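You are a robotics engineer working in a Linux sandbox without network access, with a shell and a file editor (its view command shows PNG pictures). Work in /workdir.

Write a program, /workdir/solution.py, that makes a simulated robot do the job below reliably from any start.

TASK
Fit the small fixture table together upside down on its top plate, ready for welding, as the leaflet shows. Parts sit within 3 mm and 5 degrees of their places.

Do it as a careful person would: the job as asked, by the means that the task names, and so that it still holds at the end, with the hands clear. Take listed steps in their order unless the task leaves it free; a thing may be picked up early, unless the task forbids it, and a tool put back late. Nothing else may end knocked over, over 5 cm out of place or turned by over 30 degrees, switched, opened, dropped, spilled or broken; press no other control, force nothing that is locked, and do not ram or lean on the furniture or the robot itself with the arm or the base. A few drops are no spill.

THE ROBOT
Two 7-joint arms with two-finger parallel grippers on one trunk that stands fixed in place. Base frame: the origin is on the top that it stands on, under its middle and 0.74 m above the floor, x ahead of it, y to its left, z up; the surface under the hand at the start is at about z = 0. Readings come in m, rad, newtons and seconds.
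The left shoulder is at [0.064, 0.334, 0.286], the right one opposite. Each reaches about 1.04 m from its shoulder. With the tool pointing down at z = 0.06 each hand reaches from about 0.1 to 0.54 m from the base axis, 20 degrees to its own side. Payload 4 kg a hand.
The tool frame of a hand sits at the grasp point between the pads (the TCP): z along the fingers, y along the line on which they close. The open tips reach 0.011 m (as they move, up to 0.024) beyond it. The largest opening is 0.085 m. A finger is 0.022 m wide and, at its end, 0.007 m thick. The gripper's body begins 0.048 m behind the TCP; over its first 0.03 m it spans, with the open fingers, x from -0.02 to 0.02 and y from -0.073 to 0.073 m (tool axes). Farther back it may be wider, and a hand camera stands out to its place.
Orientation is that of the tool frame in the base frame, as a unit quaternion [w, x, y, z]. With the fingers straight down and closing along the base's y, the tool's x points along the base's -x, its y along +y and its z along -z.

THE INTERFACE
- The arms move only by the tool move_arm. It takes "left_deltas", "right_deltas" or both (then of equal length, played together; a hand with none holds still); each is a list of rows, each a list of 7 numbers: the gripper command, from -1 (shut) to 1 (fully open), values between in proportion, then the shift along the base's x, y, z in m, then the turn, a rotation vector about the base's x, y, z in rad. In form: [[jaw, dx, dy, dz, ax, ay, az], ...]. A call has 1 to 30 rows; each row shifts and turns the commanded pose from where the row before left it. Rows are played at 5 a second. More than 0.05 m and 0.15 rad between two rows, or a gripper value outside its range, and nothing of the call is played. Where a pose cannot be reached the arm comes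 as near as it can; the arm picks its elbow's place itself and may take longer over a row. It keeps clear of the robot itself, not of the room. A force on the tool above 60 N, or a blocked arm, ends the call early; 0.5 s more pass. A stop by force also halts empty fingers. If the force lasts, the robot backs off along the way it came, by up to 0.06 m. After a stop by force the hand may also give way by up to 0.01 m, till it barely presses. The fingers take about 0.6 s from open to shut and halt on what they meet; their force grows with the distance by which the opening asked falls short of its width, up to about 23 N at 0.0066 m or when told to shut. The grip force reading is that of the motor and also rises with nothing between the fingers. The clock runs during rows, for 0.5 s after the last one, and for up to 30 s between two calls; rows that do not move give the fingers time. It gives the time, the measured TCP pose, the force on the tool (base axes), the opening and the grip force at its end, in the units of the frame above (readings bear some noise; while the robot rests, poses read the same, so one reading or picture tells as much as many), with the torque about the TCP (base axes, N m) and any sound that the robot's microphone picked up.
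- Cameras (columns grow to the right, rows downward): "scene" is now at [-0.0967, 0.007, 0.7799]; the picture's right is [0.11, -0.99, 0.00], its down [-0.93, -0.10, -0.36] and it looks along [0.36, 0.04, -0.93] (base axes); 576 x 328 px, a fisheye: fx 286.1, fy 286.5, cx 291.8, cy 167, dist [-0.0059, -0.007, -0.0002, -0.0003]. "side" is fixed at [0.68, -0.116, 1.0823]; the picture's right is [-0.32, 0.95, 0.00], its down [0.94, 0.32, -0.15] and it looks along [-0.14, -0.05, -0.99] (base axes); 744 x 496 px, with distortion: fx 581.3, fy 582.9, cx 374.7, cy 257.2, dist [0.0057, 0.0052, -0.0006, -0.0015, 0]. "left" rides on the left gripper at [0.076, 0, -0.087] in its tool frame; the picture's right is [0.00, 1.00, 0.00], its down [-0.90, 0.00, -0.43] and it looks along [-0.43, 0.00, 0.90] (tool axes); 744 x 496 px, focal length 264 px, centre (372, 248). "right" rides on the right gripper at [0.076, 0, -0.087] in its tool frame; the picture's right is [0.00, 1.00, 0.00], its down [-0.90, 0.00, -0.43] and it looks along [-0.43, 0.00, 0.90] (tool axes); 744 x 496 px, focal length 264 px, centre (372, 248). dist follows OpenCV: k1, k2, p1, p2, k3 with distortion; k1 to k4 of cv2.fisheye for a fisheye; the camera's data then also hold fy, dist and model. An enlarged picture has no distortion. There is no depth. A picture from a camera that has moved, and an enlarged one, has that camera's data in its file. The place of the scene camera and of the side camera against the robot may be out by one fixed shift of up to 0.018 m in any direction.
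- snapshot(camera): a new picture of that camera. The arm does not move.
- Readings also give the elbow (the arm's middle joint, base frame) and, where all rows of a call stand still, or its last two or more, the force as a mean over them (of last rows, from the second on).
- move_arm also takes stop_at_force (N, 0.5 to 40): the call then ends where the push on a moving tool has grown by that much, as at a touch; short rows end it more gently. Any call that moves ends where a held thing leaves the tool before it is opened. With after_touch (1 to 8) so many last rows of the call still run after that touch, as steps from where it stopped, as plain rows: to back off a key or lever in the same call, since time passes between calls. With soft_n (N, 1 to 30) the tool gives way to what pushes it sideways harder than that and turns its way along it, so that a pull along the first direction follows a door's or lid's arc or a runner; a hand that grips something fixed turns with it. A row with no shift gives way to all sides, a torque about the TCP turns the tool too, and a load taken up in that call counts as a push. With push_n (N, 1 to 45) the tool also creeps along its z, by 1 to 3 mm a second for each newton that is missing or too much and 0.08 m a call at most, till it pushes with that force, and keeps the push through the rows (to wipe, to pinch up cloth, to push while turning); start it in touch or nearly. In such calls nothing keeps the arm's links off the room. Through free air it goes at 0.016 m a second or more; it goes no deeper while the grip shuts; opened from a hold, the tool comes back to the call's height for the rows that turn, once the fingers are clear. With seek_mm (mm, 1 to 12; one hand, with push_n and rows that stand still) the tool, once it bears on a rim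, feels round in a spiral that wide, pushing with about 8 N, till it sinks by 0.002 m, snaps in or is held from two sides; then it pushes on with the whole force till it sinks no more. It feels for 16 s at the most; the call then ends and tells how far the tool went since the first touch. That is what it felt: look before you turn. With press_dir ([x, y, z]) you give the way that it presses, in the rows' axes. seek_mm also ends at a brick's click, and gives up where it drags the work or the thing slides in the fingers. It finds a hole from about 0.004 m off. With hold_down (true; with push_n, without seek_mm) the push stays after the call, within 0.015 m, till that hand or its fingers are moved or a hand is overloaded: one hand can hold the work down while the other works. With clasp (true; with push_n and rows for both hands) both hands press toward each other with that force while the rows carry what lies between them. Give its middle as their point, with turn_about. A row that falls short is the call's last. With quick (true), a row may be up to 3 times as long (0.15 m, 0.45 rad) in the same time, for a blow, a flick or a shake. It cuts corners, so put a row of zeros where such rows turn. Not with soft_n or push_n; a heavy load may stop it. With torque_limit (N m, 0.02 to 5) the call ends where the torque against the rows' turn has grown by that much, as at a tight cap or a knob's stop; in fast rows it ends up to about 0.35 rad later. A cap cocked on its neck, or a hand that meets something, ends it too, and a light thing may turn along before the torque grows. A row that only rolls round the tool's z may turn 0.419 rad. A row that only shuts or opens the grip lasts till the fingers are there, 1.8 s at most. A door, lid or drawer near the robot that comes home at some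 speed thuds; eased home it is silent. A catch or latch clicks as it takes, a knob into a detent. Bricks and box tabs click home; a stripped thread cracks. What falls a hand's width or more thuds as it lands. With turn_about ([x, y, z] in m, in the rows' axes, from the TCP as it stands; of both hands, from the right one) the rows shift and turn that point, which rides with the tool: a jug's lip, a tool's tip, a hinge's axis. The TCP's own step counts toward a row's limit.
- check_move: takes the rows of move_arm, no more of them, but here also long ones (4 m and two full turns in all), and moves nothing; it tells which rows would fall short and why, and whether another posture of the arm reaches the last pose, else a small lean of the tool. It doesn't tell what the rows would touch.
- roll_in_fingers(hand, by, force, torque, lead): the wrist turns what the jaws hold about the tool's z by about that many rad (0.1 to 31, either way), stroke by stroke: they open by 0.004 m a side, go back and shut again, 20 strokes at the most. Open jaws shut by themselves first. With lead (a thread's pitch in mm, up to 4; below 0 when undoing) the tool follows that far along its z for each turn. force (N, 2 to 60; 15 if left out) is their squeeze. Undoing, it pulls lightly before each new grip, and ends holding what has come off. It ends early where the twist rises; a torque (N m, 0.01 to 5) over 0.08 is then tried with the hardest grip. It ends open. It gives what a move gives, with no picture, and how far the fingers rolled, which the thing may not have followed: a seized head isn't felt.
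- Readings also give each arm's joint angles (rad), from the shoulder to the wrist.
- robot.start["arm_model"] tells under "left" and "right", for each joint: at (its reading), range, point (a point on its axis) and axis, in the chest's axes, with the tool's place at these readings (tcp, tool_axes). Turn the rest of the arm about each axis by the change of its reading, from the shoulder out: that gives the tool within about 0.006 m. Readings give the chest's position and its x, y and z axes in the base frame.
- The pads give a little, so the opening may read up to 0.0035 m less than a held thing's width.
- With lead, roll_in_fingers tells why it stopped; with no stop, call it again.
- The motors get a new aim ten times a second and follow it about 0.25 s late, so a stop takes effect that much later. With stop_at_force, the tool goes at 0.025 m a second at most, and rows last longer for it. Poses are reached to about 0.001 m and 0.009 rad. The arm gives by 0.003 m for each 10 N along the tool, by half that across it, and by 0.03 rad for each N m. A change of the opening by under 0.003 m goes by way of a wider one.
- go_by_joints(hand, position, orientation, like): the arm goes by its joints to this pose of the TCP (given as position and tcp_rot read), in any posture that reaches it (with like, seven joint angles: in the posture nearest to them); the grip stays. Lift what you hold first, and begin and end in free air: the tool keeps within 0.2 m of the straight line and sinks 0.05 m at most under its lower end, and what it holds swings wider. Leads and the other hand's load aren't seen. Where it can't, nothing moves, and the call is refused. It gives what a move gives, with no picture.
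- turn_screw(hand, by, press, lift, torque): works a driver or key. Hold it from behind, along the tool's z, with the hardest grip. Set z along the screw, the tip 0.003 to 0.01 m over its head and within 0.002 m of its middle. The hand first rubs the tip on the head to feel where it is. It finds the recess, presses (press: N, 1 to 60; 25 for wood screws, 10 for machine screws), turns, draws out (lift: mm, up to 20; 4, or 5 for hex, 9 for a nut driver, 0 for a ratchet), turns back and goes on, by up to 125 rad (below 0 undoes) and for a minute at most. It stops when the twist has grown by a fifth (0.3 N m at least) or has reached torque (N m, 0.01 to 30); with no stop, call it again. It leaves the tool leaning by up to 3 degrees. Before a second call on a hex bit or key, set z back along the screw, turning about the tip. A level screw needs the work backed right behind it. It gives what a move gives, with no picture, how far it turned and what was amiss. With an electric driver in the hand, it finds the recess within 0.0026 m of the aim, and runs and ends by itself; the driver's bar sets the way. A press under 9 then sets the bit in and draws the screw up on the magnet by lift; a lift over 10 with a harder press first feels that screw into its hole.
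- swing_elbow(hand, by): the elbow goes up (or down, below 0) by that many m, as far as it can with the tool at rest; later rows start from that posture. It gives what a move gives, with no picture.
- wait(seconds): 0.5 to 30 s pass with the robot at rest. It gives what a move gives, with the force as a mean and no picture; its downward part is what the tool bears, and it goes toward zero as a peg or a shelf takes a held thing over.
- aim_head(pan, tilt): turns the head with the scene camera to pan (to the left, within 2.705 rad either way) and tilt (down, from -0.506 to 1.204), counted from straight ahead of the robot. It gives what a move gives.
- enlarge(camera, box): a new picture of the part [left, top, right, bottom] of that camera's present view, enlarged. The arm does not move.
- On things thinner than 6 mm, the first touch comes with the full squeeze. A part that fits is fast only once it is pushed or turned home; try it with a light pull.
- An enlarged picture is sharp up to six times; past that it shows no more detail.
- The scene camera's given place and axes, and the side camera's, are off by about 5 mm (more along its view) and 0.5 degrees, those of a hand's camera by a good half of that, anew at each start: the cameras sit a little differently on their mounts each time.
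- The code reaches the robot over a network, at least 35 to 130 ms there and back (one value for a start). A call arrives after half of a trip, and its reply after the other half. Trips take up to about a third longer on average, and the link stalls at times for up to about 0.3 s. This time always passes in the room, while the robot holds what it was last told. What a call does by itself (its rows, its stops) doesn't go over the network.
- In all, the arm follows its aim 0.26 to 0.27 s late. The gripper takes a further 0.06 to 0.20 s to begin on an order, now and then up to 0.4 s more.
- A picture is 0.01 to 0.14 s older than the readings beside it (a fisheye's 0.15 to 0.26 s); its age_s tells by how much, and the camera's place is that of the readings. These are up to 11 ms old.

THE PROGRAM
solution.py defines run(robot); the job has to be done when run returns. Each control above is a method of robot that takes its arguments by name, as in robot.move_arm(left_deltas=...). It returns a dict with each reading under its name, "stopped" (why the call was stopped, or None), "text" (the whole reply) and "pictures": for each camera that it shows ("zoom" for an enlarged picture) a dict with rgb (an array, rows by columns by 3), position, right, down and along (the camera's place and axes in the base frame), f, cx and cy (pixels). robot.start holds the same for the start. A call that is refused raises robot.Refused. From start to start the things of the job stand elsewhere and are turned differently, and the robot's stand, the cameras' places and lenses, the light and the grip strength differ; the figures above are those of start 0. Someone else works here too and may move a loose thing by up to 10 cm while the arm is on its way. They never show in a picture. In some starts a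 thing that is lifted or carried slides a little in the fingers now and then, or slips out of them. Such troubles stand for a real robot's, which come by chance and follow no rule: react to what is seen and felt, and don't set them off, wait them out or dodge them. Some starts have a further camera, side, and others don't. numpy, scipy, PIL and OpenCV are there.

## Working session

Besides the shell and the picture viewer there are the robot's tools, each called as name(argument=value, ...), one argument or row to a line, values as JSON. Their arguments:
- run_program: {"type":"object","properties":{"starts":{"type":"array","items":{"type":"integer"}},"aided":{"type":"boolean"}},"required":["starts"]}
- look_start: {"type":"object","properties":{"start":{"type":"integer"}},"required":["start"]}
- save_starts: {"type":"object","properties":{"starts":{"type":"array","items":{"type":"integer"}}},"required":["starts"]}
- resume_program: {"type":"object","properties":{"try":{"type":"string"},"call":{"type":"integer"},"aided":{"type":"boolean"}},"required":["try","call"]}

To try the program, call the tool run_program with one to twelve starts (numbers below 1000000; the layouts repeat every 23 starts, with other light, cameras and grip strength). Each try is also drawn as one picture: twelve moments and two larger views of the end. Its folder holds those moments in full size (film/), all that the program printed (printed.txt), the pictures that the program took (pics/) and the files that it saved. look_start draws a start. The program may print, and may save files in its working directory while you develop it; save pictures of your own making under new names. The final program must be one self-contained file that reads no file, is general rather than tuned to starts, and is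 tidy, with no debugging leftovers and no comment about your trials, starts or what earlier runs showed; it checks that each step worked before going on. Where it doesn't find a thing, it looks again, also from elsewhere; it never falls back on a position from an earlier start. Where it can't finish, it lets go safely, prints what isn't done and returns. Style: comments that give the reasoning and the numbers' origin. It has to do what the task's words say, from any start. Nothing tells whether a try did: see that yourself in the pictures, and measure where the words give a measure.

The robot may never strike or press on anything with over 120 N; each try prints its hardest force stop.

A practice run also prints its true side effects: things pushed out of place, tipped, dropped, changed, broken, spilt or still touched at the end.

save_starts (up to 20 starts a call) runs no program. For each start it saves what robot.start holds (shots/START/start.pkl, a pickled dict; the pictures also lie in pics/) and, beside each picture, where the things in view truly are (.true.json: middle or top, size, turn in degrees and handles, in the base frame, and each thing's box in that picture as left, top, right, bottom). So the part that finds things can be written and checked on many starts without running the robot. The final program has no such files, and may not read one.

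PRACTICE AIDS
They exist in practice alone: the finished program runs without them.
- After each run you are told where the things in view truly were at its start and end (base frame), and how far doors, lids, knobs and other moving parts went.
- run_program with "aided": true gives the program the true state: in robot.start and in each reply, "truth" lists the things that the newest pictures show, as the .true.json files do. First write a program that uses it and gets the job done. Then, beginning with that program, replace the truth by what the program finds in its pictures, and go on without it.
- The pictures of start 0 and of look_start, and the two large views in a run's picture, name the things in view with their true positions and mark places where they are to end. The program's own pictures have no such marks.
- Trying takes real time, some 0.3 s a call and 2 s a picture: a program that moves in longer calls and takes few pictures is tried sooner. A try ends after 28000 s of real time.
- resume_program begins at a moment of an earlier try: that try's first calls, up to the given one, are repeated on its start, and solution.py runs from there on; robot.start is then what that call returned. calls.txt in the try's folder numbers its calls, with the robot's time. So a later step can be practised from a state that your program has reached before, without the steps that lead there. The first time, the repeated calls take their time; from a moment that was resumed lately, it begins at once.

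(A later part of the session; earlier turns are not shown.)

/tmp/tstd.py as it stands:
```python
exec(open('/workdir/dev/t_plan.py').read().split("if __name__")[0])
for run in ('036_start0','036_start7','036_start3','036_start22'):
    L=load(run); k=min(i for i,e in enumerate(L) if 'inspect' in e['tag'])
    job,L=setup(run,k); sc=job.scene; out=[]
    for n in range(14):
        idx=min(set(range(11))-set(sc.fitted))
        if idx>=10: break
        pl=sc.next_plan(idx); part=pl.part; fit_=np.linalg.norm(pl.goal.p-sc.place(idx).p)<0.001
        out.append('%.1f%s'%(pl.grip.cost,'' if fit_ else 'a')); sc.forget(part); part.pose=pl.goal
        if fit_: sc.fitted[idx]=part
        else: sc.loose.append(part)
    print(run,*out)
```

```bash
cd /workdir; cat dev/s/05_head.py dev/s/30_arm.py
```

```text
"""Fits the tab-and-slot fixture table together, upside down on its top plate.

The order is the leaflet's: the inner, then the outer long ribs go into the plate's slots, the inner, then
the outer short ribs go over them, and the two leg frames go into the corner pockets that the ribs form.

The arm nearer to the plate does all the work. Every thing is a model made of boxes, with the sizes of the
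real part, and is located by fitting the model's edges to the hand camera's pictures; the plate, whose slots
and holes make a good target, also serves to measure that camera's mount. Each round of the work is:

  1. choose a part and a grip from what is known of the bench (Scene),
  2. measure that part from close by, take it, and measure the plate again from over its place,
  3. lower it by touch, and work it in under a light push,
  4. let go, and see from two sides that all parts so far are at their places.

A frame that stands where the hand needs room is first set aside. A part that slips out of the fingers or has
been moved is sought anew, stood up if it has fallen over, and fitted before the next step is begun.
Lengths are in m, angles in rad and forces in N.
"""
# ---------------------------------------------------------------- the arm

# The hand camera's mount, from the robot's description: place, then right, down and along.
CAMERA = Pose((0.076, 0, -0.087), np.array([(0, 1, 0), (-0.9028, 0, -0.4301), (-0.4301, 0, 0.9028)]).T)
UPPER, FORE, WRIST = 0.4209, 0.3144, 0.3095     # upper arm, forearm, and wrist's centre to TCP
SPAN = (0.267, 0.721)       # shoulder to wrist with the elbow a little inside its limits
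BEND = 1.9                  # the same for the angle between forearm and hand
RECLINE = 0.2               # how far the upper arm may lean back: what is behind the robot is not seen
TWIST = 2.0                 # hand's turn from the arm's plane that leaves the last joint room to spare
BY_POST = 0.085             # how near the arm's plane may come to the head's post: half of both their widths
LINK = 0.07                 # how near a link's axis may come to a thing: its radius and 10 mm
RAISED = {1: 0.02, 3: 1.0}  # shoulder and elbow angles with the upper arm upright and the hand over 0.5 m high
SHUT, OPEN = -1.0, 1.0


def jaw_for(width):
    return width / 0.0425 - 1


def down(yaw, lean=0.0):
    """Fingers down with the camera's side toward yaw; lean swings the tips toward that side."""
    c, s = np.cos(yaw), np.sin(yaw)
    return np.array([[c, s, 0], [s, -c, 0], [0, 0, -1.0]]) @ turn((0, lean, 0))


def yaw_of(R):
    """The yaw from which the least tilt leads to this hand orientation."""
    return np.arctan2(R[0, 1] + R[1, 0], R[0, 0] - R[1, 1])


def raised(angles):
    return np.array([RAISED.get(joint, angle) for joint, angle in enumerate(angles)])


def shift_and_turn(start, end):
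    return np.r_[end.p - start.p, rotvec(end.R @ start.R.T)]


class Arm:
    """Moves one hand by absolute poses, and keeps track of the pose last commanded (aim)."""

    def __init__(self, robot, side):
        self.robot, self.side = robot, side
        model = robot.start['arm_model'][side]
        chest = Pose(robot.start['chest position'], np.transpose(robot.start['chest axes']))
        self.zero, self.limits = np.array(model['at']), np.transpose(model['range'])
        self.points, self.axes = chest(model['point']), unit(np.array(model['axis']) @ chest.R.T)
        self.tool = chest @ Pose(model['tcp'], Rotation.from_matrix(np.transpose(model['tool_axes'])).as_matrix())
        self.shoulder = at_height(self.points[0], self.points[1, 2])
        self.jaw, self.correction = OPEN, np.zeros(6)
        self.fence = None       # a pose whose +y side the wrist keeps out of
        self.easel = None       # a thing tall enough to meet the arm's links
        self.take(robot.start)
        self.aim = self.pose

    def take(self, reply):
        w, x, y, z = reply[self.side + '_tcp_rot']
        self.pose = Pose(reply[self.side + '_position'], Rotation.from_quat([x, y, z, w]).as_matrix())
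        self.elbow, self.force = np.array(reply[self.side + '_elbow']), np.array(reply[self.side + '_contact_force'])
        self.opening, self.angles = reply[self.side + '_opening'], np.array(reply[self.side + '_joint angles'])
        self.stopped = bool(reply.get('stopped')) or 'out of reach' in reply.get('text', '')

    def view(self):
        self.take(self.robot.wait(seconds=0.5))     # a picture is older than its camera's data: let the arm settle
        if np.linalg.norm(self.pose.p - self.aim.p) > 0.005:        # not the arm's own error, but left from a push
            self.own_up()
        picture = self.robot.snapshot(camera=self.side)['pictures'][self.side]
        return View(picture, self.correction, self.opening)

    # -- postures

    def forward(self, angles):
        """The tool's pose at these joint angles, and each joint's point and axis."""
        chain, points, axes = Pose(), [], []
        for point, axis, angle in zip(self.points, self.axes, angles - self.zero):
            points.append(chain(point))
            axes.append(chain.R @ axis)
            chain = chain @ Pose(point, turn(angle * axis)) @ Pose(-point)
        return chain @ self.tool, np.array(points), np.array(axes)

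    def elbow_up(self, goal):
        """Joint angles for the pose with the upper arm untwisted (damped least squares)."""
        free, solutions = [0, 1, 3, 4, 5, 6], []
        for roll in (-2, 0, 2):
            angles = np.array([self.azimuth(goal.p) * np.sign(self.axes[0, 2]), 0.5, 0, 1.4, 0, 1.2, roll])
            for _ in range(50):
                pose, points, axes = self.forward(angles)
                miss = shift_and_turn(pose, goal) * np.repeat((1, 0.3), 3)
                slopes = np.hstack([np.cross(axes, pose.p - points), 0.3 * axes])[free].T
                step = slopes.T @ np.linalg.solve(slopes @ slopes.T + 2e-4 * np.eye(6), miss)
                angles[free] += step / max(1, np.abs(step).max() / 0.4)
                angles = np.clip(angles, self.limits[0] + 0.02, self.limits[1] - 0.02)
            solutions.append((np.linalg.norm(miss), list(angles)))
        return np.array(min(solutions)[1])

    def by_joints(self, angles, depth=0):
        """Goes to that posture. Where the robot finds no way that is straight enough, it goes in stages:
        by way of raised postures, in which all joints can turn high over the bench, and in halves of those."""
        pose = self.forward(angles)[0]
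        x, y, z, w = Rotation.from_matrix(pose.R).as_quat().tolist()
        try:
            self.take(self.robot.go_by_joints(hand=self.side, position=pose.p.tolist(), orientation=[w, x, y, z],
                                              like=angles.tolist()))
        except self.robot.Refused:
            if depth > 3:
                raise
            stages = [(self.angles + angles) / 2] if depth else [raised(self.angles), raised(angles)]
            for stage in (*stages, angles):
                self.by_joints(stage, depth + 1)
        self.aim = self.pose

    def park(self):
        """Upper arm upright and the hand high: out of the head's view and of the other arm's way."""
        self.rise_to(self.pose.p[2] + 0.08)         # a move by joints may sink 0.05 m
        self.by_joints(raised([-0.15 * np.sign(self.shoulder[1] * self.axes[0, 2]), 0, 0, 0, 0, 0.7, 0]))

    def raise_elbow(self):
        """The elbow drifts round the line from shoulder to wrist; swung far out it could meet a wall."""
        line, out = unit(self.pose((0, 0, -WRIST)) - self.shoulder), self.elbow - self.shoulder
        out = out - line * (line @ out)
        drop = np.linalg.norm(out) * np.hypot(line[0], line[1]) - out[2]
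        if drop > 0.025:
            self.take(self.robot.swing_elbow(hand=self.side, by=float(drop)))

    # -- reach

    def azimuth(self, p):
        return bearing(p - self.shoulder)

    def reaches(self, pose):
        """Whether the arm takes the pose with its elbow up and its wrist neither over nor behind the shoulder."""
        wrist = pose.p - WRIST * pose.R[:, 2]
        line = wrist - self.shoulder
        span, out = np.linalg.norm(line), np.hypot(line[0], line[1])
        nearest = span if line[2] > 0 else out      # a wrist below the shoulder has to be able to rise past it
        if nearest < SPAN[0] or span > SPAN[1] or out < 0.12 or line[0] < -0.6 * out:
            return False
        past_post = self.shoulder + line * np.clip(-self.shoulder[:2] @ line[:2] / out ** 2, 0, 1)
        if np.hypot(*past_post[:2]) < BY_POST or (self.fence and (wrist - self.fence.p) @ self.fence.R[:, 1] > 0):
            return False
        slope = np.arctan2(line[2], out)
        upper = slope + np.arccos((span ** 2 + UPPER ** 2 - FORE ** 2) / (2 * span * UPPER))
        fore = slope - np.arccos((span ** 2 + FORE ** 2 - UPPER ** 2) / (2 * span * FORE))
        fore = np.cos(fore) * heading(bearing(line)) + np.sin(fore) * UP
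        if upper > np.pi / 2 + RECLINE or fore @ pose.R[:, 2] < np.cos(BEND):
            return False
        return not self.easel or self.links_clear(wrist - FORE * fore, wrist)

    def links_clear(self, elbow, wrist):
        """Whether the arm's two links pass the easel. The shoulder stays put, and the wrist counts as hand."""
        points = elbow + np.multiply.outer(np.arange(7) / 8, (self.shoulder - elbow, wrist - elbow)).reshape(-1, 3)
        return self.easel.shape.distance(self.easel.pose.inverse()(points)).min() > LINK

    def twist(self, pose):
        return wrap(yaw_of(pose.R) - self.azimuth(pose((0, 0, -WRIST))))

    def within_reach(self, pose, about=None):
        """The pose, tilted about its TCP (or another point) as little as brings it within reach."""
        about = pose.p if about is None else about
        axis = unit(np.cross(UP, about - self.shoulder))
        for angle, sign in itertools.product(np.arange(0, 0.8, 0.01), (1, -1)):
            tilted = Pose(about, turn(sign * angle * axis)) @ (pose + -about)
            if self.reaches(tilted):
                return tilted
        return pose

    def facing(self, target, yaw, lean, distance, above):
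        """The hand's pose that shows the target from that distance, above the picture's middle by that tangent."""
        pose = Pose(target, down(yaw, lean)) @ Pose(-CAMERA((0, -above * distance, distance)))
        return self.within_reach(pose, target)

    # -- moves

    def move(self, poses, step=0.049, **options):
        """Straight from pose to pose in rows of at most step; tells whether it ran to the end."""
        rows = []
        for pose in poses:
            change = shift_and_turn(self.aim, pose)
            count = int(np.ceil(max(1, np.linalg.norm(change[:3]) / step, np.linalg.norm(change[3:]) / 0.149)))
            rows += [[float(self.jaw), *(change / count).tolist()]] * count
            self.aim = pose
        for first in range(0, len(rows), 30):
            self.take(self.robot.move_arm(**{self.side + '_deltas': rows[first:first + 30]}, **options))
            if self.stopped:
                self.aim = self.pose
                return False
        if 'push_n' in options:         # the push moves the commanded height by itself
            self.aim = Pose(at_height(self.aim.p, self.pose.p[2]), self.aim.R)
        return True

    def rise_to(self, height):
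        goal = self.within_reach(Pose(at_height(self.aim.p, max(height, self.aim.p[2])), self.aim.R))
        if not self.move([goal], step=0.02):        # a call also ends where the fingers part from a thing
            self.move([goal], step=0.02)

    def grip(self, jaw):
        self.jaw = jaw
        self.move([self.aim])

    def feel(self, pose, force=5):
        """Goes slowly toward the pose; tells whether it touched something on the way."""
        return not self.move([pose], step=0.005, stop_at_force=force)

    def rub(self, point, push):
        """Slides the hand level to over the point at 5 mm a second, pressing down with push."""
        goal = Pose(at_height(point, self.aim.p[2]), self.aim.R)
        return self.move([goal], step=0.001, push_n=push, press_dir=[0, 0, -1])

    def own_up(self):
        """Takes the measured pose as the commanded one, so that the next move makes up for the
        difference. Only after a slow move: a fast one leaves a lag that goes by itself."""
        self.aim = self.pose

    def legs(self, goal, height, via):
        """Lists of poses: up to the height, across by the points via (turning over the last), down to the goal.

        The yaw is counted from the arm's plane, so the hand never turns through its last joint's stop.
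        """
        def state(pose):
            yaw, azimuth = yaw_of(pose.R), self.azimuth(pose((0, 0, -WRIST)))
            return np.r_[pose.p, azimuth + wrap(yaw - azimuth), rotvec(down(yaw).T @ pose.R)]

        first, last = state(self.aim), state(goal)
        way = [first, first.copy(), last.copy(), last]
        for middle in way[1:3]:
            middle[2] = max(middle[2], height)
        stages = [(point, first[3]) for point in via] + [(point, last[3]) for point in via[-1:]]
        way[2:2] = [np.r_[point[:2], height, yaw, (first[4:] + last[4:]) / 2] for point, yaw in stages]
        legs = []
        for a, b in zip(way, way[1:]):
            count = np.ceil(max(np.linalg.norm(b[:3] - a[:3]) / 0.044, np.linalg.norm(b[3:] - a[3:]) / 0.13, 1))
            legs.append([self.within_reach(Pose(x[:3], down(x[3]) @ turn(x[4:])))
                         for x in np.linspace(a, b, 3 * int(count) + 1)])
        return legs

    def follow(self, legs, stride=3):
        """Goes along the legs if the robot says that it can from its present posture; tells whether it got there.

        Every so many poses make a row. Each leg's first row stands still, so that no corner is cut.
        """
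        legs = [leg for leg in legs if np.abs(shift_and_turn(leg[0], leg[-1])).max() > 1e-6]
        poses = [pose for leg in legs for pose in leg[::stride]][1:] or [self.aim]
        some = poses[::-(len(poses) // 31 + 1)][::-1]       # a check takes 30 rows at the most
        rows = [[float(self.jaw), *shift_and_turn(a, b).tolist()] for a, b in zip([self.aim, *some], some)]
        if 'would fall short' in self.robot.check_move(**{self.side + '_deltas': rows})['text']:
            return False
        if not self.move(poses):
            return False
        miss = shift_and_turn(self.pose, self.aim)
        return np.linalg.norm(miss[:3]) < 0.012 and np.linalg.norm(miss[3:]) < 0.08
```

```bash
cd /workdir; sed -n 1,400p dev/s/50_job.py
```

```text
# ---------------------------------------------------------------- the job

ENTRY = {LONG: 0.004, SHORT: 0.036, FRAME: 0.036}       # how far above its seat a part first meets others
LOOSE = {LONG: 0.008, SHORT: 0.008, FRAME: 0.035}       # opening that only keeps it from toppling
# Where a part can rest level, in the axes of its place: a long rib with half of each tab past its slot,
# the others on top of the ribs.
REST = {LONG: (0.012, 0), SHORT: (0.01, 0.01), FRAME: (0.01, 0.01)}

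# How far a pose may be off in a fit (shifts, then turns, in the thing's own axes).
ON_BENCH = (0.02, 0.02, 1e-4, 1e-4, 1e-4, 0.1)
UPRIGHT = (0.01, 0.01, 3e-4, 0.003, 0.002, 0.05)
RACKED = (0.01, 0.01, 3e-4, 0.05, 0.002, 0.05)
STANDING = {LONG: RACKED, SHORT: RACKED, FRAME: UPRIGHT}
SEATED = (0.002, 0.002, 0.004, 0.03, 0.03, 0.01)
ANYHOW = (0.01, 0.01, 0.01, 0.3, 0.1, 0.1)
GOOD = 0.6          # share of a thing's edges that must match; shadows and faint edges take up to a third
SURE = 0.75         # a share that a wrong pose does not reach

# Views of the plate that tell its pose and the hand camera's mount apart: opposite yaws show the mount's
# shift, two heights its tilt, and the two from over the plate's ends its roll. For each: the target
# along the plate, the share of a half turn, and the lean, distance and above of Arm.facing.
CALIBRATION = ((0, 0, 0.35, 0.42, 0), (-0.18, 0, 0.15, 0.4, 0.3), (0.18, 0, 0.15, 0.4, 0.3), (0, 1, 0.35, 0.42, 0),
               (0, 0.8, 0.2, 0.24, 0), (0, 0.4, 0.1, 0.2, 0), (0, 0, 0.2, 0.24, 0))
SKIM = 0.005        # a frame lifted by this much is off the bench, for all that the arm gives
HIGH = 0.29         # a TCP at this height is clear of all on the bench, known or not


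class GiveUp(Exception):
    """The job cannot go on."""


class NoWay(GiveUp):
    """The hand does not get to a pose."""


class Dropped(Exception):
    """The part is not between the fingers."""


def leaflet_in(views, known):
    """The leaflet, placed so that in all views together its sheet covers the most paper and the least wood.

    What an outline encloses is summed along it, from a table of each picture's running sums.
    None if there is no such sheet within 0.6 m of the first known thing.
    """
    tables = []
    for view in views:
        shown = (view.clear > 0) & ~np.any([view.cover(thing) for thing in known], axis=0)
        tables.append(cv2.integral(np.where(view.paper, 1, -0.1 - 0.9 * view.wood) * shown / view.f ** 2))

    def covered(x):
        c, s = np.cos(x[..., 2:]), np.sin(x[..., 2:])
        a, b, z = SHEET.T
        points = np.stack(np.broadcast_arrays(x[..., :1] + c * a - s * b, x[..., 1:2] + s * a + c * b, z), -1)
        total = 0
        for view, table in zip(views, tables):
            u, v = np.moveaxis(np.clip(view.project(points) + 0.5, 0, view.clear.shape[::-1]), -1, 0)
            between, onward = (u + np.roll(u, -1, -1)) / 2, np.roll(v, -1, -1)
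            sums = [map_coordinates(table, [row, between], order=1).sum(-1) for row in (v, onward)]
            total += (sums[1] - sums[0]) * np.sign((between * (onward - v)).sum(-1))
        return total

    steps = np.arange(-0.6, 0.61, 0.05)
    seeds = np.array(list(itertools.product(steps, steps, np.arange(18) * np.pi / 9))) + at_height(known[0].pose.p, 0)
    best = min((minimize(lambda x: -covered(x), x, method='Nelder-Mead', tol=1e-4,
                         options={'initial_simplex': np.vstack([x, x + np.diag([0.03, 0.03, 0.2])])})
                for x in seeds[np.argsort(-covered(seeds))[:12]]), key=lambda result: result.fun)
    return Thing(LEAFLET, level(at_height(best.x, 0), best.x[2])) if -best.fun > 0.1 else None


def plate_poses(view, around, radius):
    """Rough poses of the plate near a point. Where a frame or a finger hides the bench, it may or may not be;
    and as its holes repeat every 50 mm, a plate that is half hidden may be that far from the likeliest pose."""
    layer = np.where(view.clear, np.maximum(view.mask['steel'], 0.5 * view.mask['red']), 0.5)
    poses = view.bars(PLATE, PLATE.high[2], around, radius, 3, layer)
    poses += [pose @ Pose((shift, 0, 0)) for pose in poses[:1] for shift in (-0.05, 0.05)]
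    return [pose for pose in poses if view.shows([pose.p]).all()]


def plate_in(view, around, radius):
    """The bare plate as one camera sees it, whose own place may be off by 20 mm; None if it is not there."""
    plates = [Thing(PLATE, pose) for pose in plate_poses(view, around, radius)]
    matches = [fit(plate, [view], [], [0.02] * 5 + [0.1], 0.01).overall for plate in plates]
    return plates[np.argmax(matches)] if max(matches, default=0) > GOOD else None


def like(pose, other):
    """The pose, turned end for end if that brings it nearer to the other."""
    return pose @ ENDWISE[int(pose.R[:, 0] @ other.R[:, 0] < 0)]


class Job:
    def __init__(self, robot):
        self.robot, self.arm, self.scene = robot, None, None
        self.held = self.in_hand = None         # the part in the fingers; its pose in tool axes

    # -- going and looking

    def travel(self, goal, floor=0.0):
        arm = self.arm
        for again in (False, True):
            if again:       # a joint would come to its stop, or something was met: rise and take the usual posture
                arm.rise_to(HIGH + 0.04)
                arm.by_joints(arm.elbow_up(arm.within_reach(Pose(at_height(goal.p, HIGH + 0.04), goal.R))))
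                self.check_hold()
            legs = self.scene.route(goal, self.held and Thing(self.held.shape, self.in_hand), floor)
            arrived = legs and arm.follow(legs)
            self.check_hold()
            if arrived:
                return
        raise NoWay('the hand finds no way to where it has to go')

    def cornered(self):
        """Whether no straight way leads even to over the plate, as when the wrist is close by the robot's post."""
        middle = self.scene.plate.pose.p
        return not self.scene.route(Pose(at_height(middle, HIGH), down(self.arm.azimuth(middle))), None, 0)

    def look(self, target, yaws, lean, distance, above=0.3, floor=0.0):
        """A list with one view of the target, from farther off where there is no room; empty if none can be had."""
        arm = self.arm
        arm.jaw = OPEN      # open fingers leave the picture's middle free
        for farther, yaw in itertools.product(np.arange(0, 0.2, 0.03), yaws):
            pose = arm.facing(target, yaw, lean, distance + farther, above)
            if (arm.reaches(pose) and abs(arm.twist(pose)) < 2.6 and pose.p[2] > floor
                    and self.scene.room(Thing(hand_shape(0.085), pose)) > 0.02
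                    and (self.scene.route(pose, None, floor) or self.cornered())):
                with contextlib.suppress(NoWay):
                    self.travel(pose, floor)
                    arm.raise_elbow()
                    return [arm.view()]
        return []

    def crosswise(self, pose):
        """The hand's two yaws that lay a thing's length across the picture, the less twisted one first."""
        azimuth = self.arm.azimuth(pose.p)
        twist = wrap(2 * (bearing(pose.R[:, 0]) + np.pi / 2 - azimuth)) / 2
        return azimuth + twist, azimuth + twist - np.copysign(np.pi, twist)

    def both_sides(self, pose, floor=0.0):
        """Two views of a long thing, from 20 degrees to either side of it."""
        yaws = self.crosswise(pose)
        return self.look(pose.p, yaws, -0.2, 0.27, floor=floor) + self.look(pose.p, yaws, 0.5, 0.27, floor=floor)

    def over_plate(self):
        """Two views straight down from points diagonally apart, which together show the height of every edge."""
        pose = self.scene.plate.pose
        targets = sorted(pose([(-0.06, -0.03, 0), (0.06, 0.03, 0)]), key=lambda p: np.linalg.norm(p - self.arm.aim.p))
        return [view for target in targets for view in self.look(target, self.crosswise(pose), 0.03, 0.3, 0.42)]

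    def look_down(self, target):
        """A view of the bench for some 0.3 m round the target, from above the frames."""
        return self.look(target, self.crosswise(Pose(target, self.scene.plate.pose.R)), 0.2, 0.38, floor=0.2)

    def head_view(self, pan, tilt):
        """The middle of the fisheye's picture, enlarged to be rid of its distortion."""
        self.robot.aim_head(pan=pan, tilt=tilt)
        return View(self.robot.enlarge(camera='scene', box=[132, 7, 452, 327])['pictures']['zoom'])

    # -- finding things

    def find_plate(self):
        """Finds the plate with the head, then measures it with the nearer hand. Gives the head's view and
        the hand's high ones."""
        arms = [Arm(self.robot, side) for side in ('left', 'right')]
        for arm in arms:
            arm.park()
        for pan, tilt in ((0, 1.1), (0.5, 1.0), (-0.5, 1.0), (0, 0.8)):
            head = self.head_view(pan, tilt)
            plate = plate_in(head, 0.45 * heading(pan), 0.45)
            if not plate:
                continue
            rough = plate.pose
            arm = self.arm = min(arms, key=lambda arm: np.linalg.norm(arm.shoulder - rough.p))
            self.scene = Scene(arm, plate)
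            arm.by_joints(arm.elbow_up(Pose(at_height(rough.p, HIGH + 0.04), down(arm.azimuth(rough.p), 0.3))))
            wide = self.calibrate()
            # The head's own error is taken out by making it agree about the plate. It is under 50 mm,
            # so a greater difference means that the plate has been moved meanwhile.
            if wide and np.linalg.norm(plate.pose.p - rough.p) < 0.05:
                head.camera = plate.pose @ like(rough, plate.pose).inverse() @ head.camera
                return head, wide
            arm.park()
        raise GiveUp('the plate was not found')

    def survey(self):
        """Finds the plate, the leaflet (which is to be kept clear of) and the ten parts."""
        head, wide = self.find_plate()
        arm, scene, plate = self.arm, self.scene, self.scene.plate
        scene.ground = wide + [head]
        # When the head looked, the upper arms stood upright on their columns.
        robot = [Thing(part.shape, part.pose + z * UP) for part in scene.fixed for z in (0, COLUMN.high[2])]
        leaflet = leaflet_in(scene.ground, [plate, *robot])
        if leaflet:
            scene.fixed.append(leaflet)
            arm.easel = leaflet
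            if leaflet.pose.inverse()(plate.pose.p)[1] < 0:     # the easel may well stand before a wall
                arm.fence = leaflet.pose @ Pose((0, LEAFLET.high[1], 0))
        for shape in (FRAME, LONG, SHORT):
            self.find_standing(shape, wide)

    def calibrate(self):
        """Measures the plate and the hand camera's mount. Gives the high views, which show the bench all round."""
        arm, plate, views = self.arm, self.scene.plate, []
        near, far = self.crosswise(plate.pose)
        for shift, share, lean, distance, above in CALIBRATION:
            first, yaw = not views, near + share * (far - near)
            views += self.look(plate.pose((shift, 0, 0)), [yaw], lean, distance, above, HIGH * (distance > 0.3))
            if first and views:
                found = plate_in(views[0], plate.pose.p, 0.15) or plate
                plate.pose = level(at_height(found.pose.p, PLATE.high[2]), bearing(found.pose.R[:, 0]))
        if len(views) < 5:
            return None
        fit(plate, views, [], ON_BENCH, 0.01, calibrate=True)
        if min(fit(plate, views, [], ON_BENCH, 0.003, calibrate=True)) < GOOD + 0.1:
            return None
        error = views[0].given.inverse() @ views[0].camera
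        arm.correction = np.r_[error.p, rotvec(error.R)]
        return [view for view in views if view.camera.p[2] > 0.3]

    def measure(self, part, views, give, reach=0.006):
        """Fits a part that is roughly known; gives the share of its edges that match, where its ends
        and notches, which are few and less sure, count for a third."""
        if not views:
            return 0
        others = self.scene.things(part)
        fit(part, views, others, give, reach)
        slid, results = slide(part, views, others, 0.025), []
        for pose in [slid] + [part.pose] * int(np.linalg.norm(slid.p - part.pose.p) > 0.002):
            part.pose = pose
            _, lengthwise, cross = fit(part, views, others, give, 0.003)
            results.append((min((2 * lengthwise + cross) / 3, cross + 0.25), part.pose))
        match, part.pose = max(results, key=lambda result: result[0])
        if part.shape in MIDDLE and match > GOOD and lies_flat(part):
            self.scene.settle(part)
        return 0 if part.shape in MIDDLE and self.scene.buried(part) else match

    def measure_from(self, poses, part, views):
        """Measures the part from each of the poses on, and leaves it where it matches best.

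        A rib may have dropped into a slot of its rack. Its edge shows two lines 4 mm apart and a fit may
        catch the wrong one, so that much aside is tried too.
        """
        if part.shape is not FRAME:
            poses = poses + [slot for slot in self.scene.slots(part.shape) if in_line(part.pose, slot, 0.025)]
        hops = 0.004 * np.array([(0, 0, 0), (0, 1, 0), (0, -1, 0), (0, 0, 1), (0, 0, -1)])
        for reach in (0.008, 0.002):
            results = []
            for part.pose in poses:
                results.append((self.measure(part, views, ANYHOW, reach), part.pose))
            match, part.pose = max(results, key=lambda result: result[0])
            poses = [part.pose @ Pose(hop) for hop in hops]
        return match

    def measure_anew(self, part, views):
        """Whether a part is found near where it was. A knock may leave it leaning: a rib by 23 degrees in slots."""
        poses = [part.pose @ rolled(angle, part.shape.low[2]) for angle in (0, -0.2, 0.2, -0.4, 0.4)]
        return self.measure(part, views, ANYHOW, 0.003) > SURE + 0.1 or self.measure_from(poses, part, views) > GOOD

    def add_standing(self, shape, view, around, radius, views):
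        """Adds parts of that shape, as they are laid out: frames singly, ribs as a row in their rack.
        They are sought in the view, and measured in the views."""
        scene = self.scene
        model, offsets, height = (FRAME, [0], 0.1) if shape is FRAME else (ROW[shape], SLOTS, 0.026)

        def free(thing):
            return all(thing.gap(other) > 0.003 for other in scene.things())

        for pose in view.bars(shape, height, around, radius, 12) if scene.missing(shape) else ():
            trials = [Thing(model, Pose(at_height(pose.p, STANDS[shape]), pose.R) @ Pose((0, -y, 0))) for y in offsets]
            matches = [free(trial) and self.measure(trial, views, UPRIGHT) for trial in trials]
            best = trials[np.argmax(matches)]
            if max(matches) > GOOD and free(best):
                scene.loose += [Thing(shape, best.pose @ Pose((0, y, 0))) for y in offsets]
                if shape is not FRAME:
                    foot = level(at_height(best.pose.p, 0), bearing(best.pose.R[:, 0]))
                    scene.racks[shape] = Thing(RACK[shape], foot)
                if not scene.missing(shape):
                    return

    def stops(self, around):
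        """Points to look down at, one after the other: the given one, then a ring round it."""
        return [at_height(around, 0)] + [at_height(around, 0) + 0.25 * heading(k * np.pi / 3) for k in range(6)]

    def find_standing(self, shape, wide):
        """Finds all parts of that shape in the views at hand; failing that, in new ones from elsewhere."""
        scene = self.scene
        for view in scene.ground:
            self.add_standing(shape, view, scene.plate.pose.p, 0.48, wide)
        for target in self.stops(scene.plate.pose.p):
            if scene.missing(shape):
                for view in self.look(target, [self.arm.azimuth(target)], 0.3, 0.42, floor=HIGH):
                    self.add_standing(shape, view, target, 0.3, [view])
        if scene.missing(shape):
            raise GiveUp(f'a {shape.name} was not found')

    def track_plate(self, views):
        """Measures the plate anew, for it is loose: where it was or, failing that, up to 0.15 m from there."""
        scene, plate = self.scene, self.scene.plate
        before, others = plate.pose, scene.things(plate)
        if self.held:
            others.append(Thing(self.held.shape, self.arm.pose @ self.in_hand))

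        def tried(pose, reach):
            scene.move_plate(like(pose, before))
            return fit(plate, views, others, ON_BENCH, reach).overall, plate.pose

        best, found = tried(before, 0.004) if views else (0, before)
        for view in views if best < SURE else ():
            match, pose = max((tried(pose, 0.01) for pose in plate_poses(view, before.p, 0.15)),
                              key=lambda result: result[0], default=(0, before))
            if match > best + 0.1:      # only a clearly better match is taken for a move
                best, found = match, pose
        scene.move_plate(found if best > GOOD else before)
        return best > GOOD

    def at_place(self, part, index):
        """Whether the part is at that place: the job allows 3 mm and 5 degrees, and less is asked here.
        It cannot lie deeper than its seat, so such a reading counts less."""
        place = self.scene.place(index)
        off = place.inverse() @ like(part.pose, place)
        shift = np.linalg.norm([*off.p[:2], max(off.p[2], -off.p[2] / 3)])
        return part.shape is PLACES[index][0] and shift < 0.0025 and np.linalg.norm(rotvec(off.R)) < np.radians(4.5)

    def note(self, part):
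        """Enters a part that has been measured: as fitted if it is at an open place, else as loose."""
        scene = self.scene
        scene.forget(part)
        for index in range(len(PLACES)):
            if index not in scene.fitted and self.at_place(part, index):
                scene.fitted[index], part.pose = part, scene.place(index)
                return
        scene.loose.append(part)

    def doubted(self, part, views):
        """Whether the views show enough of where the part is believed to be, and disagree with that."""
        others, trial = self.scene.things(part), Thing(part.shape, part.pose)
        views = [view for view in map(View.lit, views) if len(view.outline(part, others)[0]) >= 40]
        if not views:
            return False
        for index, other in self.scene.fitted.items():
            if other is part:
                return fit(trial, views, others, SEATED, 0.003).overall < GOOD or not self.at_place(trial, index)
        match = fit(trial, views, others, ANYHOW, 0.003).overall
        return match < GOOD - 0.1 or np.linalg.norm(trial.pose.p - part.pose.p) > 0.015

    def check_parts(self, views):
        """Looks more closely at each part that the views cast doubt on, and forgets one that has gone."""
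        scene = self.scene
        for part in scene.parts():
            if self.doubted(part, views):
                close = self.both_sides(part.pose, 0.15)
                if part not in scene.loose and close and not self.doubted(part, close):
                    continue
                if self.measure_anew(part, close):
                    self.note(part)
                else:
                    scene.forget(part)

    def check_work(self):
        """Sees that the plate and all parts are where they are believed to be, if need be from farther round."""
        views = self.over_plate()
        for target in self.stops(self.scene.plate.pose.p):
            if self.track_plate(views):
                break
            views = self.look_down(target)
        self.check_parts(views)

    def rough_poses(self, shape, view, around):
        layer = view.unexplained(shape, self.scene.things())
        return [pose for height in ((0.025, 0.09) if shape is FRAME else (0.025,))
                for pose in view.bars(shape, height, around, 0.3, 3, layer)
                if not any(thing.holds([pose.p]) for thing in self.scene.fixed)]

    def lie_of(self, shape, pose, views):
        """The best match, and the part, for one that lies roughly along that pose in whatever roll."""
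        layers = [view.unexplained(shape, self.scene.things()) for view in views]
        line = centre_line(views, layers, pose, shape, 0.01)
        poses = [line @ rolled(k * np.pi / 9) @ Pose(-MIDDLE[shape] * UP) for k in range(-8, 10)]
        if shape is not FRAME:      # of an upright rib, little but the top edge may stand out
            layers = [layer * view.ridges(np.linalg.norm(view.camera.p - pose.p)) for view, layer in zip(views, layers)]
            line = centre_line(views, layers, pose, shape, 0.0015)
        poses += [line @ rolled(angle) @ Pose(-shape.high[2] * UP) for angle in (0, -0.2, 0.2, -0.4, 0.4, -0.7, 0.7)]
        part = Thing(shape, pose)
        return self.measure_from(poses, part, views), part

    def add_fallen(self, shape, view, around):
        """Adds a part of that shape in whatever way it lies: roughly from the view, then from both its sides.

        A middling match may have only one edge right, so it is looked at once more, and the others are tried too.
        """
        best, found = GOOD, None
        for pose in self.rough_poses(shape, view, around):
            for _ in range(2 if best < SURE else 0):
                match, part = self.lie_of(shape, pose, [view] + self.both_sides(pose, 0.15))
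                if match > best:
                    best, found = match, part
                if not GOOD - 0.1 < match < SURE:
                    break
                pose = level(part.pose((0, 0, MIDDLE[shape])), bearing(part.pose.R[:, 0]))
        if found:
```

```bash
cd /workdir; sed -n 401,748p dev/s/50_job.py
```

```text
            self.note(found)
        return found

    def find_lost(self, around):
        """Searches for the parts that are missing, if any, outward from a point. What fell may have moved others."""
        scene = self.scene
        for target in self.stops(around):
            if len(scene.parts()) == len(PLACES):
                return
            views = self.look_down(target)
            scene.ground += views
            self.track_plate(views)
            for check in (True, False):
                for view, shape in itertools.product(views, (FRAME, SHORT, LONG)):
                    while scene.missing(shape) and self.add_fallen(shape, view, target):
                        pass
                if check:
                    self.check_parts(views)

    def inspect(self, plan):
        """Measures the part from close by; tells whether it is still about where the plan has it.

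        Where all stands in order, one view edge on will do. Else its neighbours are measured with it.
        """
        scene, part, before = self.scene, plan.part, plan.part.pose
        near = [other for other in scene.loose if other is not part and other.gap(part, 0.05) < 0.05]
        if all(map(scene.stands, [part, *near])) and not scene.missed(part):
            yaw = bearing(plan.grip.pose.R[:, 0])
            views = self.look(part.pose((0, 0, part.shape.high[2])), (yaw, yaw + np.pi), 0.2, 0.27, 0)
            if self.measure(part, views, STANDING[part.shape]) > GOOD:
                return np.linalg.norm(part.pose.p - before.p) < 0.01
            part.pose = before
        views = self.both_sides(before)
        for other in near:
            pose = other.pose
            if self.measure(other, views, STANDING[other.shape] if scene.stands(other) else ANYHOW) < SURE:
                other.pose = pose
        if self.measure_anew(part, views):
            return np.linalg.norm(part.pose.p - before.p) < 0.01
        scene.forget(part)
        self.find_lost(before.p)
        return False

    # -- handling

    def check_hold(self):
        if self.held and self.arm.opening < self.held.shape.high[1]:        # half the part's thickness
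            raise Dropped

    def note_grip(self, pose, tool):
        """Enters how a part at that pose lies in the hand, whose TCP was meant to be at tool in the part's axes.
        The pads centre and square the part; only the errors in their plane stay in the grip."""
        slip = (pose @ tool).inverse() @ self.arm.pose
        self.in_hand = (tool @ Pose(slip.p * (1, 0, 1), turn(rotvec(slip.R) * (0, 1, 0)))).inverse()

    def pick(self, part, grip):
        """Grips the part and eases it off its support; tells whether the fingers got there."""
        arm, start, take = self.arm, grip.start, grip.pose @ grip.tool
        back = arm.within_reach(start @ Pose(-RUN_UP * UP))
        arm.jaw = jaw_for(grip.width)
        self.travel(back)
        if grip.kind == 'top' or part.shape is FRAME:
            blocked = arm.feel(start, 8)
        else:
            # The tips go down to what the rib lies on, then back by as much as they reach out in shutting.
            # Where there is room, leaning tips go on till their middles are as deep as upright ones would be.
            touched = arm.feel(start @ Pose((0.006 + 0.011 * abs(grip.tool.R[0, 2])) * UP), 4)
            depth = (start.inverse() @ arm.pose).p[2]
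            blocked = depth < -0.002
            start = take = start @ Pose((depth - 0.0013 * touched) * UP)
            arm.move([take])
        if blocked:
            arm.move([back], step=0.015)
            return False
        if np.linalg.norm(take.p - start.p) > 0.001:    # the hand rises with the edge that it lifts
            for share in np.linspace(0.25, 1, 4):
                arm.jaw = jaw_for(grip.width + share * (LOOSE[part.shape] - grip.width))
                arm.move([start + share * (take.p - start.p + 0.004 * UP)])
        arm.grip(SHUT)
        across = 0.036 if grip.kind == 'side' and part.shape is not FRAME else 2 * part.shape.high[1]
        if arm.opening > across + 0.0025:       # it is askew, or something else is caught with it
            self.let_go(grip.width)
            return False
        self.note_grip(grip.pose, grip.tool)
        self.scene.forget(part)
        self.held = part
        self.check_hold()
        way = grip.pose.R[:, 2] if grip.pose.R[2, 2] > 0.97 else UP     # out of a slot in the part's own plane
        lift = SKIM if part.shape is FRAME and self.scene.stands(part) else COMB_TOP + 0.004
        arm.move([arm.within_reach(arm.aim + lift * way)], step=0.008)
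        self.check_hold()
        return True

    def drag(self, rib, grip, goal):
        """Draws a flat rib to the goal under the fingertips.

        Pressed with 14 N, over four times its weight, they hold it better than the bench does. It goes in stages,
        and no farther once it pulls more than friction explains (11 N), or the plate might come along.
        The fingers give by 2 mm before it follows. The arm gives too, so the hand is sent on by as much as
        it lags; that is taken back before it lifts off, or it would spring on.
        """
        arm, way = self.arm, goal.p - rib.pose.p
        arm.jaw = jaw_for(grip.width)
        self.travel(arm.within_reach(grip.start + RUN_UP * UP))
        if arm.feel(grip.start + -0.01 * UP, 4):
            end = (goal @ grip.tool).p + 0.002 * unit(way)
            stages = np.linspace(arm.pose.p, end, 2 + int(np.linalg.norm(way) / 0.012))
            if all((arm.rub(p, 14) or arm.rub(p, 14)) and np.hypot(*arm.force[:2]) < 11 for p in stages):
                arm.rub(2 * end - arm.pose.p, 14)
            arm.rub(arm.pose.p, 14)
        arm.rise_to(arm.aim.p[2] + RUN_UP)
        # It may have stuck anywhere on the way; then it is not sent that way again.
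        poses = [rib.pose + share * way for share in np.linspace(0, 1, 2 + int(np.linalg.norm(way) / 0.01))]
        if self.measure_from(poses, rib, self.both_sides(rib.pose + way / 2)) < GOOD:
            self.scene.forget(rib)
        elif (goal.p - rib.pose.p) @ unit(way) > 0.004:
            self.scene.snags.append(rib.pose + 0.006 * unit(way))

    def let_go(self, width):
        """Opens, and draws the fingers off along their length."""
        arm, self.held = self.arm, None
        arm.grip(jaw_for(width))
        arm.move([arm.within_reach(arm.aim @ Pose(-RUN_UP * UP))], step=0.02)

    def skim(self, goal):
        """Shifts the held part straight to the goal, if that way is clear, at a third of the usual speed.

        A frame is tall and stands near the bench's edge, so it is lifted no more than it has to be.
        """
        scene, legs = self.scene, self.arm.legs(goal, 0, [])
        return all(scene.room(Thing(hand_shape(0.03), pose)) > 0.01
                   and scene.room(Thing(self.held.shape, pose @ self.in_hand + 0.003 * UP)) > SKIM
                   for pose in itertools.chain(*legs)) and self.arm.follow(legs, 1)

    def set_down(self, spot, width):
        """Lowers the held part onto the bench or a rack till it bears there."""
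        part, tool = self.held, spot @ self.in_hand.inverse()
        if not (part.shape is FRAME and self.scene.stands(part) and self.skim(tool + SKIM * UP)):
            self.check_hold()
            self.travel(tool + SLACK * UP)
        self.arm.feel(tool + -0.004 * UP)
        self.check_hold()
        self.let_go(width)
        part.pose = spot
        self.scene.loose.append(part)

    def put_back(self):
        """Lifts the held part clear and stands it where it can wait; failing that, lowers it where it is."""
        arm, part = self.arm, self.held
        arm.rise_to(arm.aim.p[2] + max(ENTRY.values()) + SLACK)
        self.check_hold()
        part.pose = arm.aim @ self.in_hand
        grip = Grip('top', 0, part.pose, self.in_hand.inverse(), arm.aim, WIDE[part.shape])
        plan = self.scene.plan(part, [grip], self.scene.homes(part))
        if plan:
            self.set_down(plan.goal, grip.width)
        else:
            self.lower()

    def lower(self):
        self.arm.feel(Pose(at_height(self.arm.aim.p, 0.02), self.arm.aim.R))
        self.let_go(self.arm.opening + 0.012)

    def hover(self, place):
        """Takes the held part over its place and measures the plate from there; tells whether the way down is free.

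        If the plate is not made out, or has been moved, it is measured again from another height.
        """
        scene, shape = self.scene, self.held.shape
        for rise in (0.01, 0.07, 0.19, 0.04):
            before = scene.plate.pose
            self.travel(before @ place @ self.in_hand.inverse() + (max(ENTRY.values()) + SLACK + rise) * UP)
            if self.track_plate([self.arm.view()]) and np.linalg.norm(scene.plate.pose.p - before.p) < 0.005:
                tool = scene.plate.pose @ place @ self.in_hand.inverse()
                return scene.hand_fits(LOOSE[shape], tool + ENTRY[shape] * UP)
        return False

    def seat(self, place, sure):
        """Lowers the held part into its place on the plate; tells whether it went in.

        sure: whether the part is level and at a known height in the fingers.
        """
        arm, scene, shape = self.arm, self.scene, self.held.shape
        for offsets in ((0,), (0, -0.0025, 0.0025), (0, -0.005, 0.005, -0.0075, 0.0075)):
            if not sure and self.hover(place):
                self.grip_anew(place)
            if not self.hover(place):
                return False
            tool = scene.plate.pose @ place @ self.in_hand.inverse()
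            self.travel(tool + (ENTRY[shape] + SLACK + 0.003) * UP)
            arm.feel(tool + (ENTRY[shape] + 0.003) * UP)
            if any(self.work_in(tool + offset * heading(yaw_of(tool.R))) for offset in offsets):
                return True
            sure = False
        return False

    def work_in(self, tool):
        """Down to the first touch, then round and round under a light push till the part sinks.

        Slots and notches leave half a millimetre to either side, less than the hand can be sure of.
        After each round the middle moves to where the hand really was, which yields to whatever guides
        the part. Sideways the hand is the softer, so it goes farther that way; at 6 N of push the
        friction is well under the 10 N that would drag the plate.
        """
        arm, axes, middle = self.arm, turn(yaw_of(tool.R) * UP), tool.p

        def home():
            self.check_hold()
            return arm.pose.p[2] < tool.p[2] + 0.0012       # a tab on the plate is 4 mm higher

        def sink():
            arm.feel(Pose(at_height(arm.aim.p, tool.p[2] - 0.003), tool.R))
            return home()

        self.check_hold()
        arm.own_up()
        arm.move([Pose(at_height(p, arm.aim.p[2] + 0.0015), tool.R) for p in (arm.aim.p, middle)], step=0.002)
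        if sink():
            return True
        sizes = [1, 1.6]
        while sizes:
            size, top, reached = sizes.pop(0), arm.pose.p[2], []
            for step in ((0, 0.0017, 0), (-0.0012, 0, 0), (0, -0.0017, 0), (0.0012, 0, 0)):
                before = arm.pose.p[2]
                arm.rub(middle + size * axes @ step, 6)
                if home() or (arm.pose.p[2] < before - 0.0015 and sink()):
                    return True
                reached.append(arm.pose.p)
            middle = np.mean(reached, axis=0)
            if arm.pose.p[2] < top - 0.002:     # it has got past one edge and stands on the next
                sizes = [1, 1.6]
        return self.caught(middle, axes[:, 0])

    def caught(self, middle, along):
        """Whether the held part is in its slots though the hand is too high, as after a slide in the fingers.

        Lifted by 1 mm, a part that stands on top moves lengthwise freely; one in its slots gives
        some 6 N for each mm past their play, either way.
        """
        arm, forces = self.arm, []
        arm.own_up()
        centre = Pose(at_height(middle, arm.aim.p[2] + 0.001), arm.aim.R)
        for shift in (-0.0016, 0.0016):
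            arm.move([centre + shift * along] * 3)
            forces.append(arm.force @ along)
        arm.move([centre])
        arm.rub(middle, 10)
        self.check_hold()
        return forces[0] - forces[1] > 4

    def grip_anew(self, place):
        """Stands the part beside its place, where it rests level at a known height, and grips it afresh."""
        arm, shape = self.arm, self.held.shape
        inward = -np.sign((place.R.T @ place.p)[1])
        rest = self.scene.plate.pose @ place @ Pose((REST[shape][0], REST[shape][1] * inward, ENTRY[shape]))
        tool = self.in_hand.inverse()
        tool = Pose(at_height(tool.p, GRIP[shape][2]), tool.R)
        self.travel(rest @ tool + (SLACK + 0.012) * UP)
        arm.feel(rest @ tool + -0.004 * UP)
        self.check_hold()
        rest += at_height(arm.pose.p - rest(tool.p), 0)        # it stands where the hand really came down
        arm.grip(jaw_for(LOOSE[shape]))
        arm.move([rest @ tool], step=0.005)
        arm.grip(SHUT)
        self.note_grip(rest, tool)
        arm.rise_to(arm.aim.p[2] + SLACK)
        self.check_hold()

    def advance(self, plan, index):
        """Makes one move toward filling that place, and checks what came of it."""
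        scene, part = self.scene, plan.part
        to_plate = self.at_place(Thing(part.shape, plan.goal), index)
        plan = self.inspect(plan) and scene.plan(part, scene.grips(part, plan.grip.kind), [plan.goal])
        if not plan:
            return
        sure, misses = scene.stands(part) and plan.grip.tool.p[2] <= GRIP[part.shape][2], scene.misses
        scene.misses = misses + [(plan.grip.kind, part.pose)]
        if plan.grip.kind == 'face':
            self.drag(part, plan.grip, plan.goal)
        elif self.pick(part, plan.grip):
            scene.misses = misses
            if not to_plate:
                self.set_down(plan.goal, plan.grip.width)
                return
            if self.seat(scene.plate.pose.inverse() @ plan.goal, sure):
                self.let_go(WIDE[part.shape] - 0.005)
                scene.fitted[index], part.pose = part, scene.place(index)
            else:
                self.put_back()
            self.check_work()

    def plan_for(self, index):
        """The next move. While none is found, fallen parts are sought afresh and less room is asked for.
        None if that search shows the place to be filled."""
        scene = self.scene
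        for scene.spare in SPARE:
            plan = scene.next_plan(index)
            if plan:
                return plan
            scene.misses = []
            for part in [part for part in scene.loose if not (scene.stands(part) or scene.covered(part))]:
                scene.forget(part)
                self.find_lost(part.pose.p)
            self.find_lost(scene.plate.pose.p)
            if index in scene.fitted:
                return None
        raise GiveUp(f'no {PLACES[index][0].name} is found that can be gripped')

    def assemble(self):
        scene, arm = self.scene, self.arm
        for _ in range(60):     # ten parts, and room for mishaps
            self.find_lost(arm.pose.p)      # one that is not found may lie under another: the work goes on
            if len(scene.fitted) == len(PLACES):
                return
            index = min(set(range(len(PLACES))) - set(scene.fitted))
            try:
                plan = self.plan_for(index)
                if plan:
                    self.advance(plan, index)
            except Dropped:
                self.held = None
                arm.own_up()
                arm.rise_to(arm.aim.p[2] + 0.06)
            except NoWay:
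                if self.held:
                    self.lower()
        raise GiveUp('too many tries have failed')

    def withdraw(self):
        """Sets down what is still held, and takes the hand clear."""
        if self.held:
            self.lower()
        self.arm.rise_to(HIGH)


def run(robot):
    job = Job(robot)
    try:
        job.survey()
        job.assemble()
        print('All ten parts are seen at their places.')
    except (GiveUp, robot.Refused) as reason:
        fitted = job.scene.fitted if job.scene else {}
        left = [shape.name for index, (shape, _) in enumerate(PLACES) if index not in fitted]
        print(f'Not done: {reason}. Not fitted: {", ".join(left)}.')
    finally:
        if job.arm:
            job.withdraw()
```

```bash
cd /workdir; time OMP_NUM_THREADS=1 python dev/t_near.py; cat dev/hook_near.py; ls /tmp/tstd.py; cat dev/t_plan.py
```

```text
(0.115 0.135 0.020 y90 t90) top->+1 reach 32 take 32 top 7.0 w30 tip40
(0.115 0.135 0.020 y90 t90) top->-1 reach 32 take 32 side 1.2 w44 tip0
(0.100 0.135 0.020 y90 t90) top->+1 reach 28 take 24 top 7.0 w30 tip40
(0.100 0.135 0.020 y90 t90) top->-1 reach 28 take 24 side 1.2 w44 tip0
(0.085 0.135 0.020 y90 t90) top->+1 reach 28 take 24 side 1.2 w44 tip0
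(0.085 0.135 0.020 y90 t90) top->-1 reach 28 take 24 side 1.2 w44 tip0
(0.070 0.135 0.020 y90 t90) top->+1 reach 20 take 20 side 1.2 w44 tip0
(0.070 0.135 0.020 y90 t90) top->-1 reach 20 take 20 side 1.2 w44 tip0
(0.055 0.135 0.014 y90 t57) top->+1 reach 28 take 6 side 1.6 w44 tip6
(0.055 0.135 0.014 y90 t124) top->-1 reach 28 take 2 side 3.2 w44 tip11
(0.035 0.135 0.002 y90 t90) top->+1 reach 4 take 0 None
(0.035 0.135 0.002 y90 t90) top->-1 reach 4 take 0 None
(0.060 0.141 0.013 y58 t90) top->+1 reach 8 take 0 None
(0.060 0.141 0.013 y58 t89) top->-1 reach 8 take 0 None
(0.060 0.130 0.013 y115 t90) top->+1 reach 0 take 0 None
(0.060 0.130 0.013 y115 t90) top->-1 reach 0 take 0 None
(0.080 0.150 0.020 y75 t90) top->+1 reach 12 take 12 side 2.8 w44 tip6
(0.080 0.150 0.020 y75 t90) top->-1 reach 12 take 12 side 3.2 w44 tip11
(0.080 0.120 0.020 y105 t90) top->+1 reach 24 take 24 side 1.2 w44 tip0
(0.080 0.120 0.020 y105 t90) top->-1 reach 24 take 24 side 1.2 w44 tip0
(0.085 0.160 0.020 y90 t90) top->+1 reach 12 take 12 side 1.8 w44 tip0
(0.085 0.160 0.020 y90 t90) top->-1 reach 12 take 12 None
def assemble(self):
    sc, arm = self.scene, self.arm
    def rib():
        self.find_lost(np.array([0.2, 0.14, 0])); return next(p for p in sc.loose if p.shape is SHORT)
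    def flat(x, y, z, yaw, side=1): return level((x, y, z), np.radians(yaw)) @ rolled(side * np.pi / 2)
    def lean(g): return abs(g.tool.R[0, 2])
    mid = flat(0.17, 0.135, 0.02, 90)
    for goal, least in ((flat(0.085, 0.135, 0.02, 90), 0), (mid, 0), (flat(0.082, 0.15, 0.02, 80), 0), (mid, 0), (flat(0.25, -0.1, 0.002, 90), 0), (flat(0.24, -0.1, 0.002, 60), 0.29), (mid, 0.19)):
        for _ in range(2):
            part = rib(); self.measure_anew(part, self.both_sides(part.pose))
            plan = sc.plan(part, [g for g in sc.side_grips(part) if lean(g) >= least], [goal])
            _log('TEST', _f(plan), plan and lean(plan.grip))
            if not plan: break
            try:
                ok = self.pick(part, plan.grip); _log('TEST picked', ok, arm.opening)
                if ok: self.set_down(plan.goal, plan.grip.width); break
            except Dropped:
                _log('TEST dropped'); self.held = None; arm.own_up(); arm.rise_to(arm.aim.p[2] + 0.06)
Job.assemble = assemble
/tmp/tstd.py
exec(open('/workdir/dev/tv.py').read())
def P(p): return '(%.3f %.3f %.3f y%.0f t%.0f)'%(*p.p,np.degrees(bearing(p.R[:,0])),np.degrees(np.arccos(np.clip(p.R[2,2],-1,1))))
def setup(run,k=-1):
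    L=load(run); e=L[k]; job=job_of(run,e); sc=job.scene
    sc.ground=[v for v in (view(x,e['corr']) for x in L if 'calibrate' in x['tag']) if v.camera.p[2]>0.3]+[view(x) for x in L[:k] if x['tag'].endswith('find_lost/look')]
    leaf=[t for t in sc.fixed if t.shape is LEAFLET]
    if leaf: job.arm.fence=leaf[0].pose@Pose((0,LEAFLET.high[1],0)); job.arm.easel=leaf[0]
    return job,L
def play(sc,until=4,quiet=False):
    out=[]
    for n in range(30):
        idx=min(set(range(11))-set(sc.fitted))
        if idx>=until: return True,out
        c0=time.process_time(); pl=sc.next_plan(idx)
        if not pl: out.append('NO PLAN %d'%idx); quiet or print('  NO PLAN',idx,'cpu %.1f'%(time.process_time()-c0)); return False,out
        part=pl.part; fit_=np.linalg.norm(pl.goal.p-sc.place(idx).p)<0.001
        out.append(pl.grip.kind+('!' if fit_ else ''))
        quiet or print('  ',idx,part.shape.name,P(part.pose),pl.grip.kind,'cost %.1f'%pl.grip.cost,'->','PLACE' if fit_ else P(pl.goal),'cpu %.1f'%(time.process_time()-c0),flush=True)
        sc.forget(part); part.pose=pl.goal
        if fit_: sc.fitted[idx]=part
        else: sc.loose.append(part)
    return False,out
if __name__=='__main__':
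  for run in sys.argv[1:]:
    job,L=setup(run); sc=job.scene; print(run,[P(p.pose) for p in sc.parts(LONG)],sc.missing(LONG))
    if sc.missing(LONG):
        v=[view(x) for x in L[-3:]]; pose=job.rough_poses(LONG,v[0],sc.plate.pose.p)[0]; job.note(job.lie_of(LONG,pose,v)[1])
    play(sc)
real	0m21.515s
user	0m21.320s
sys	0m0.103s
```

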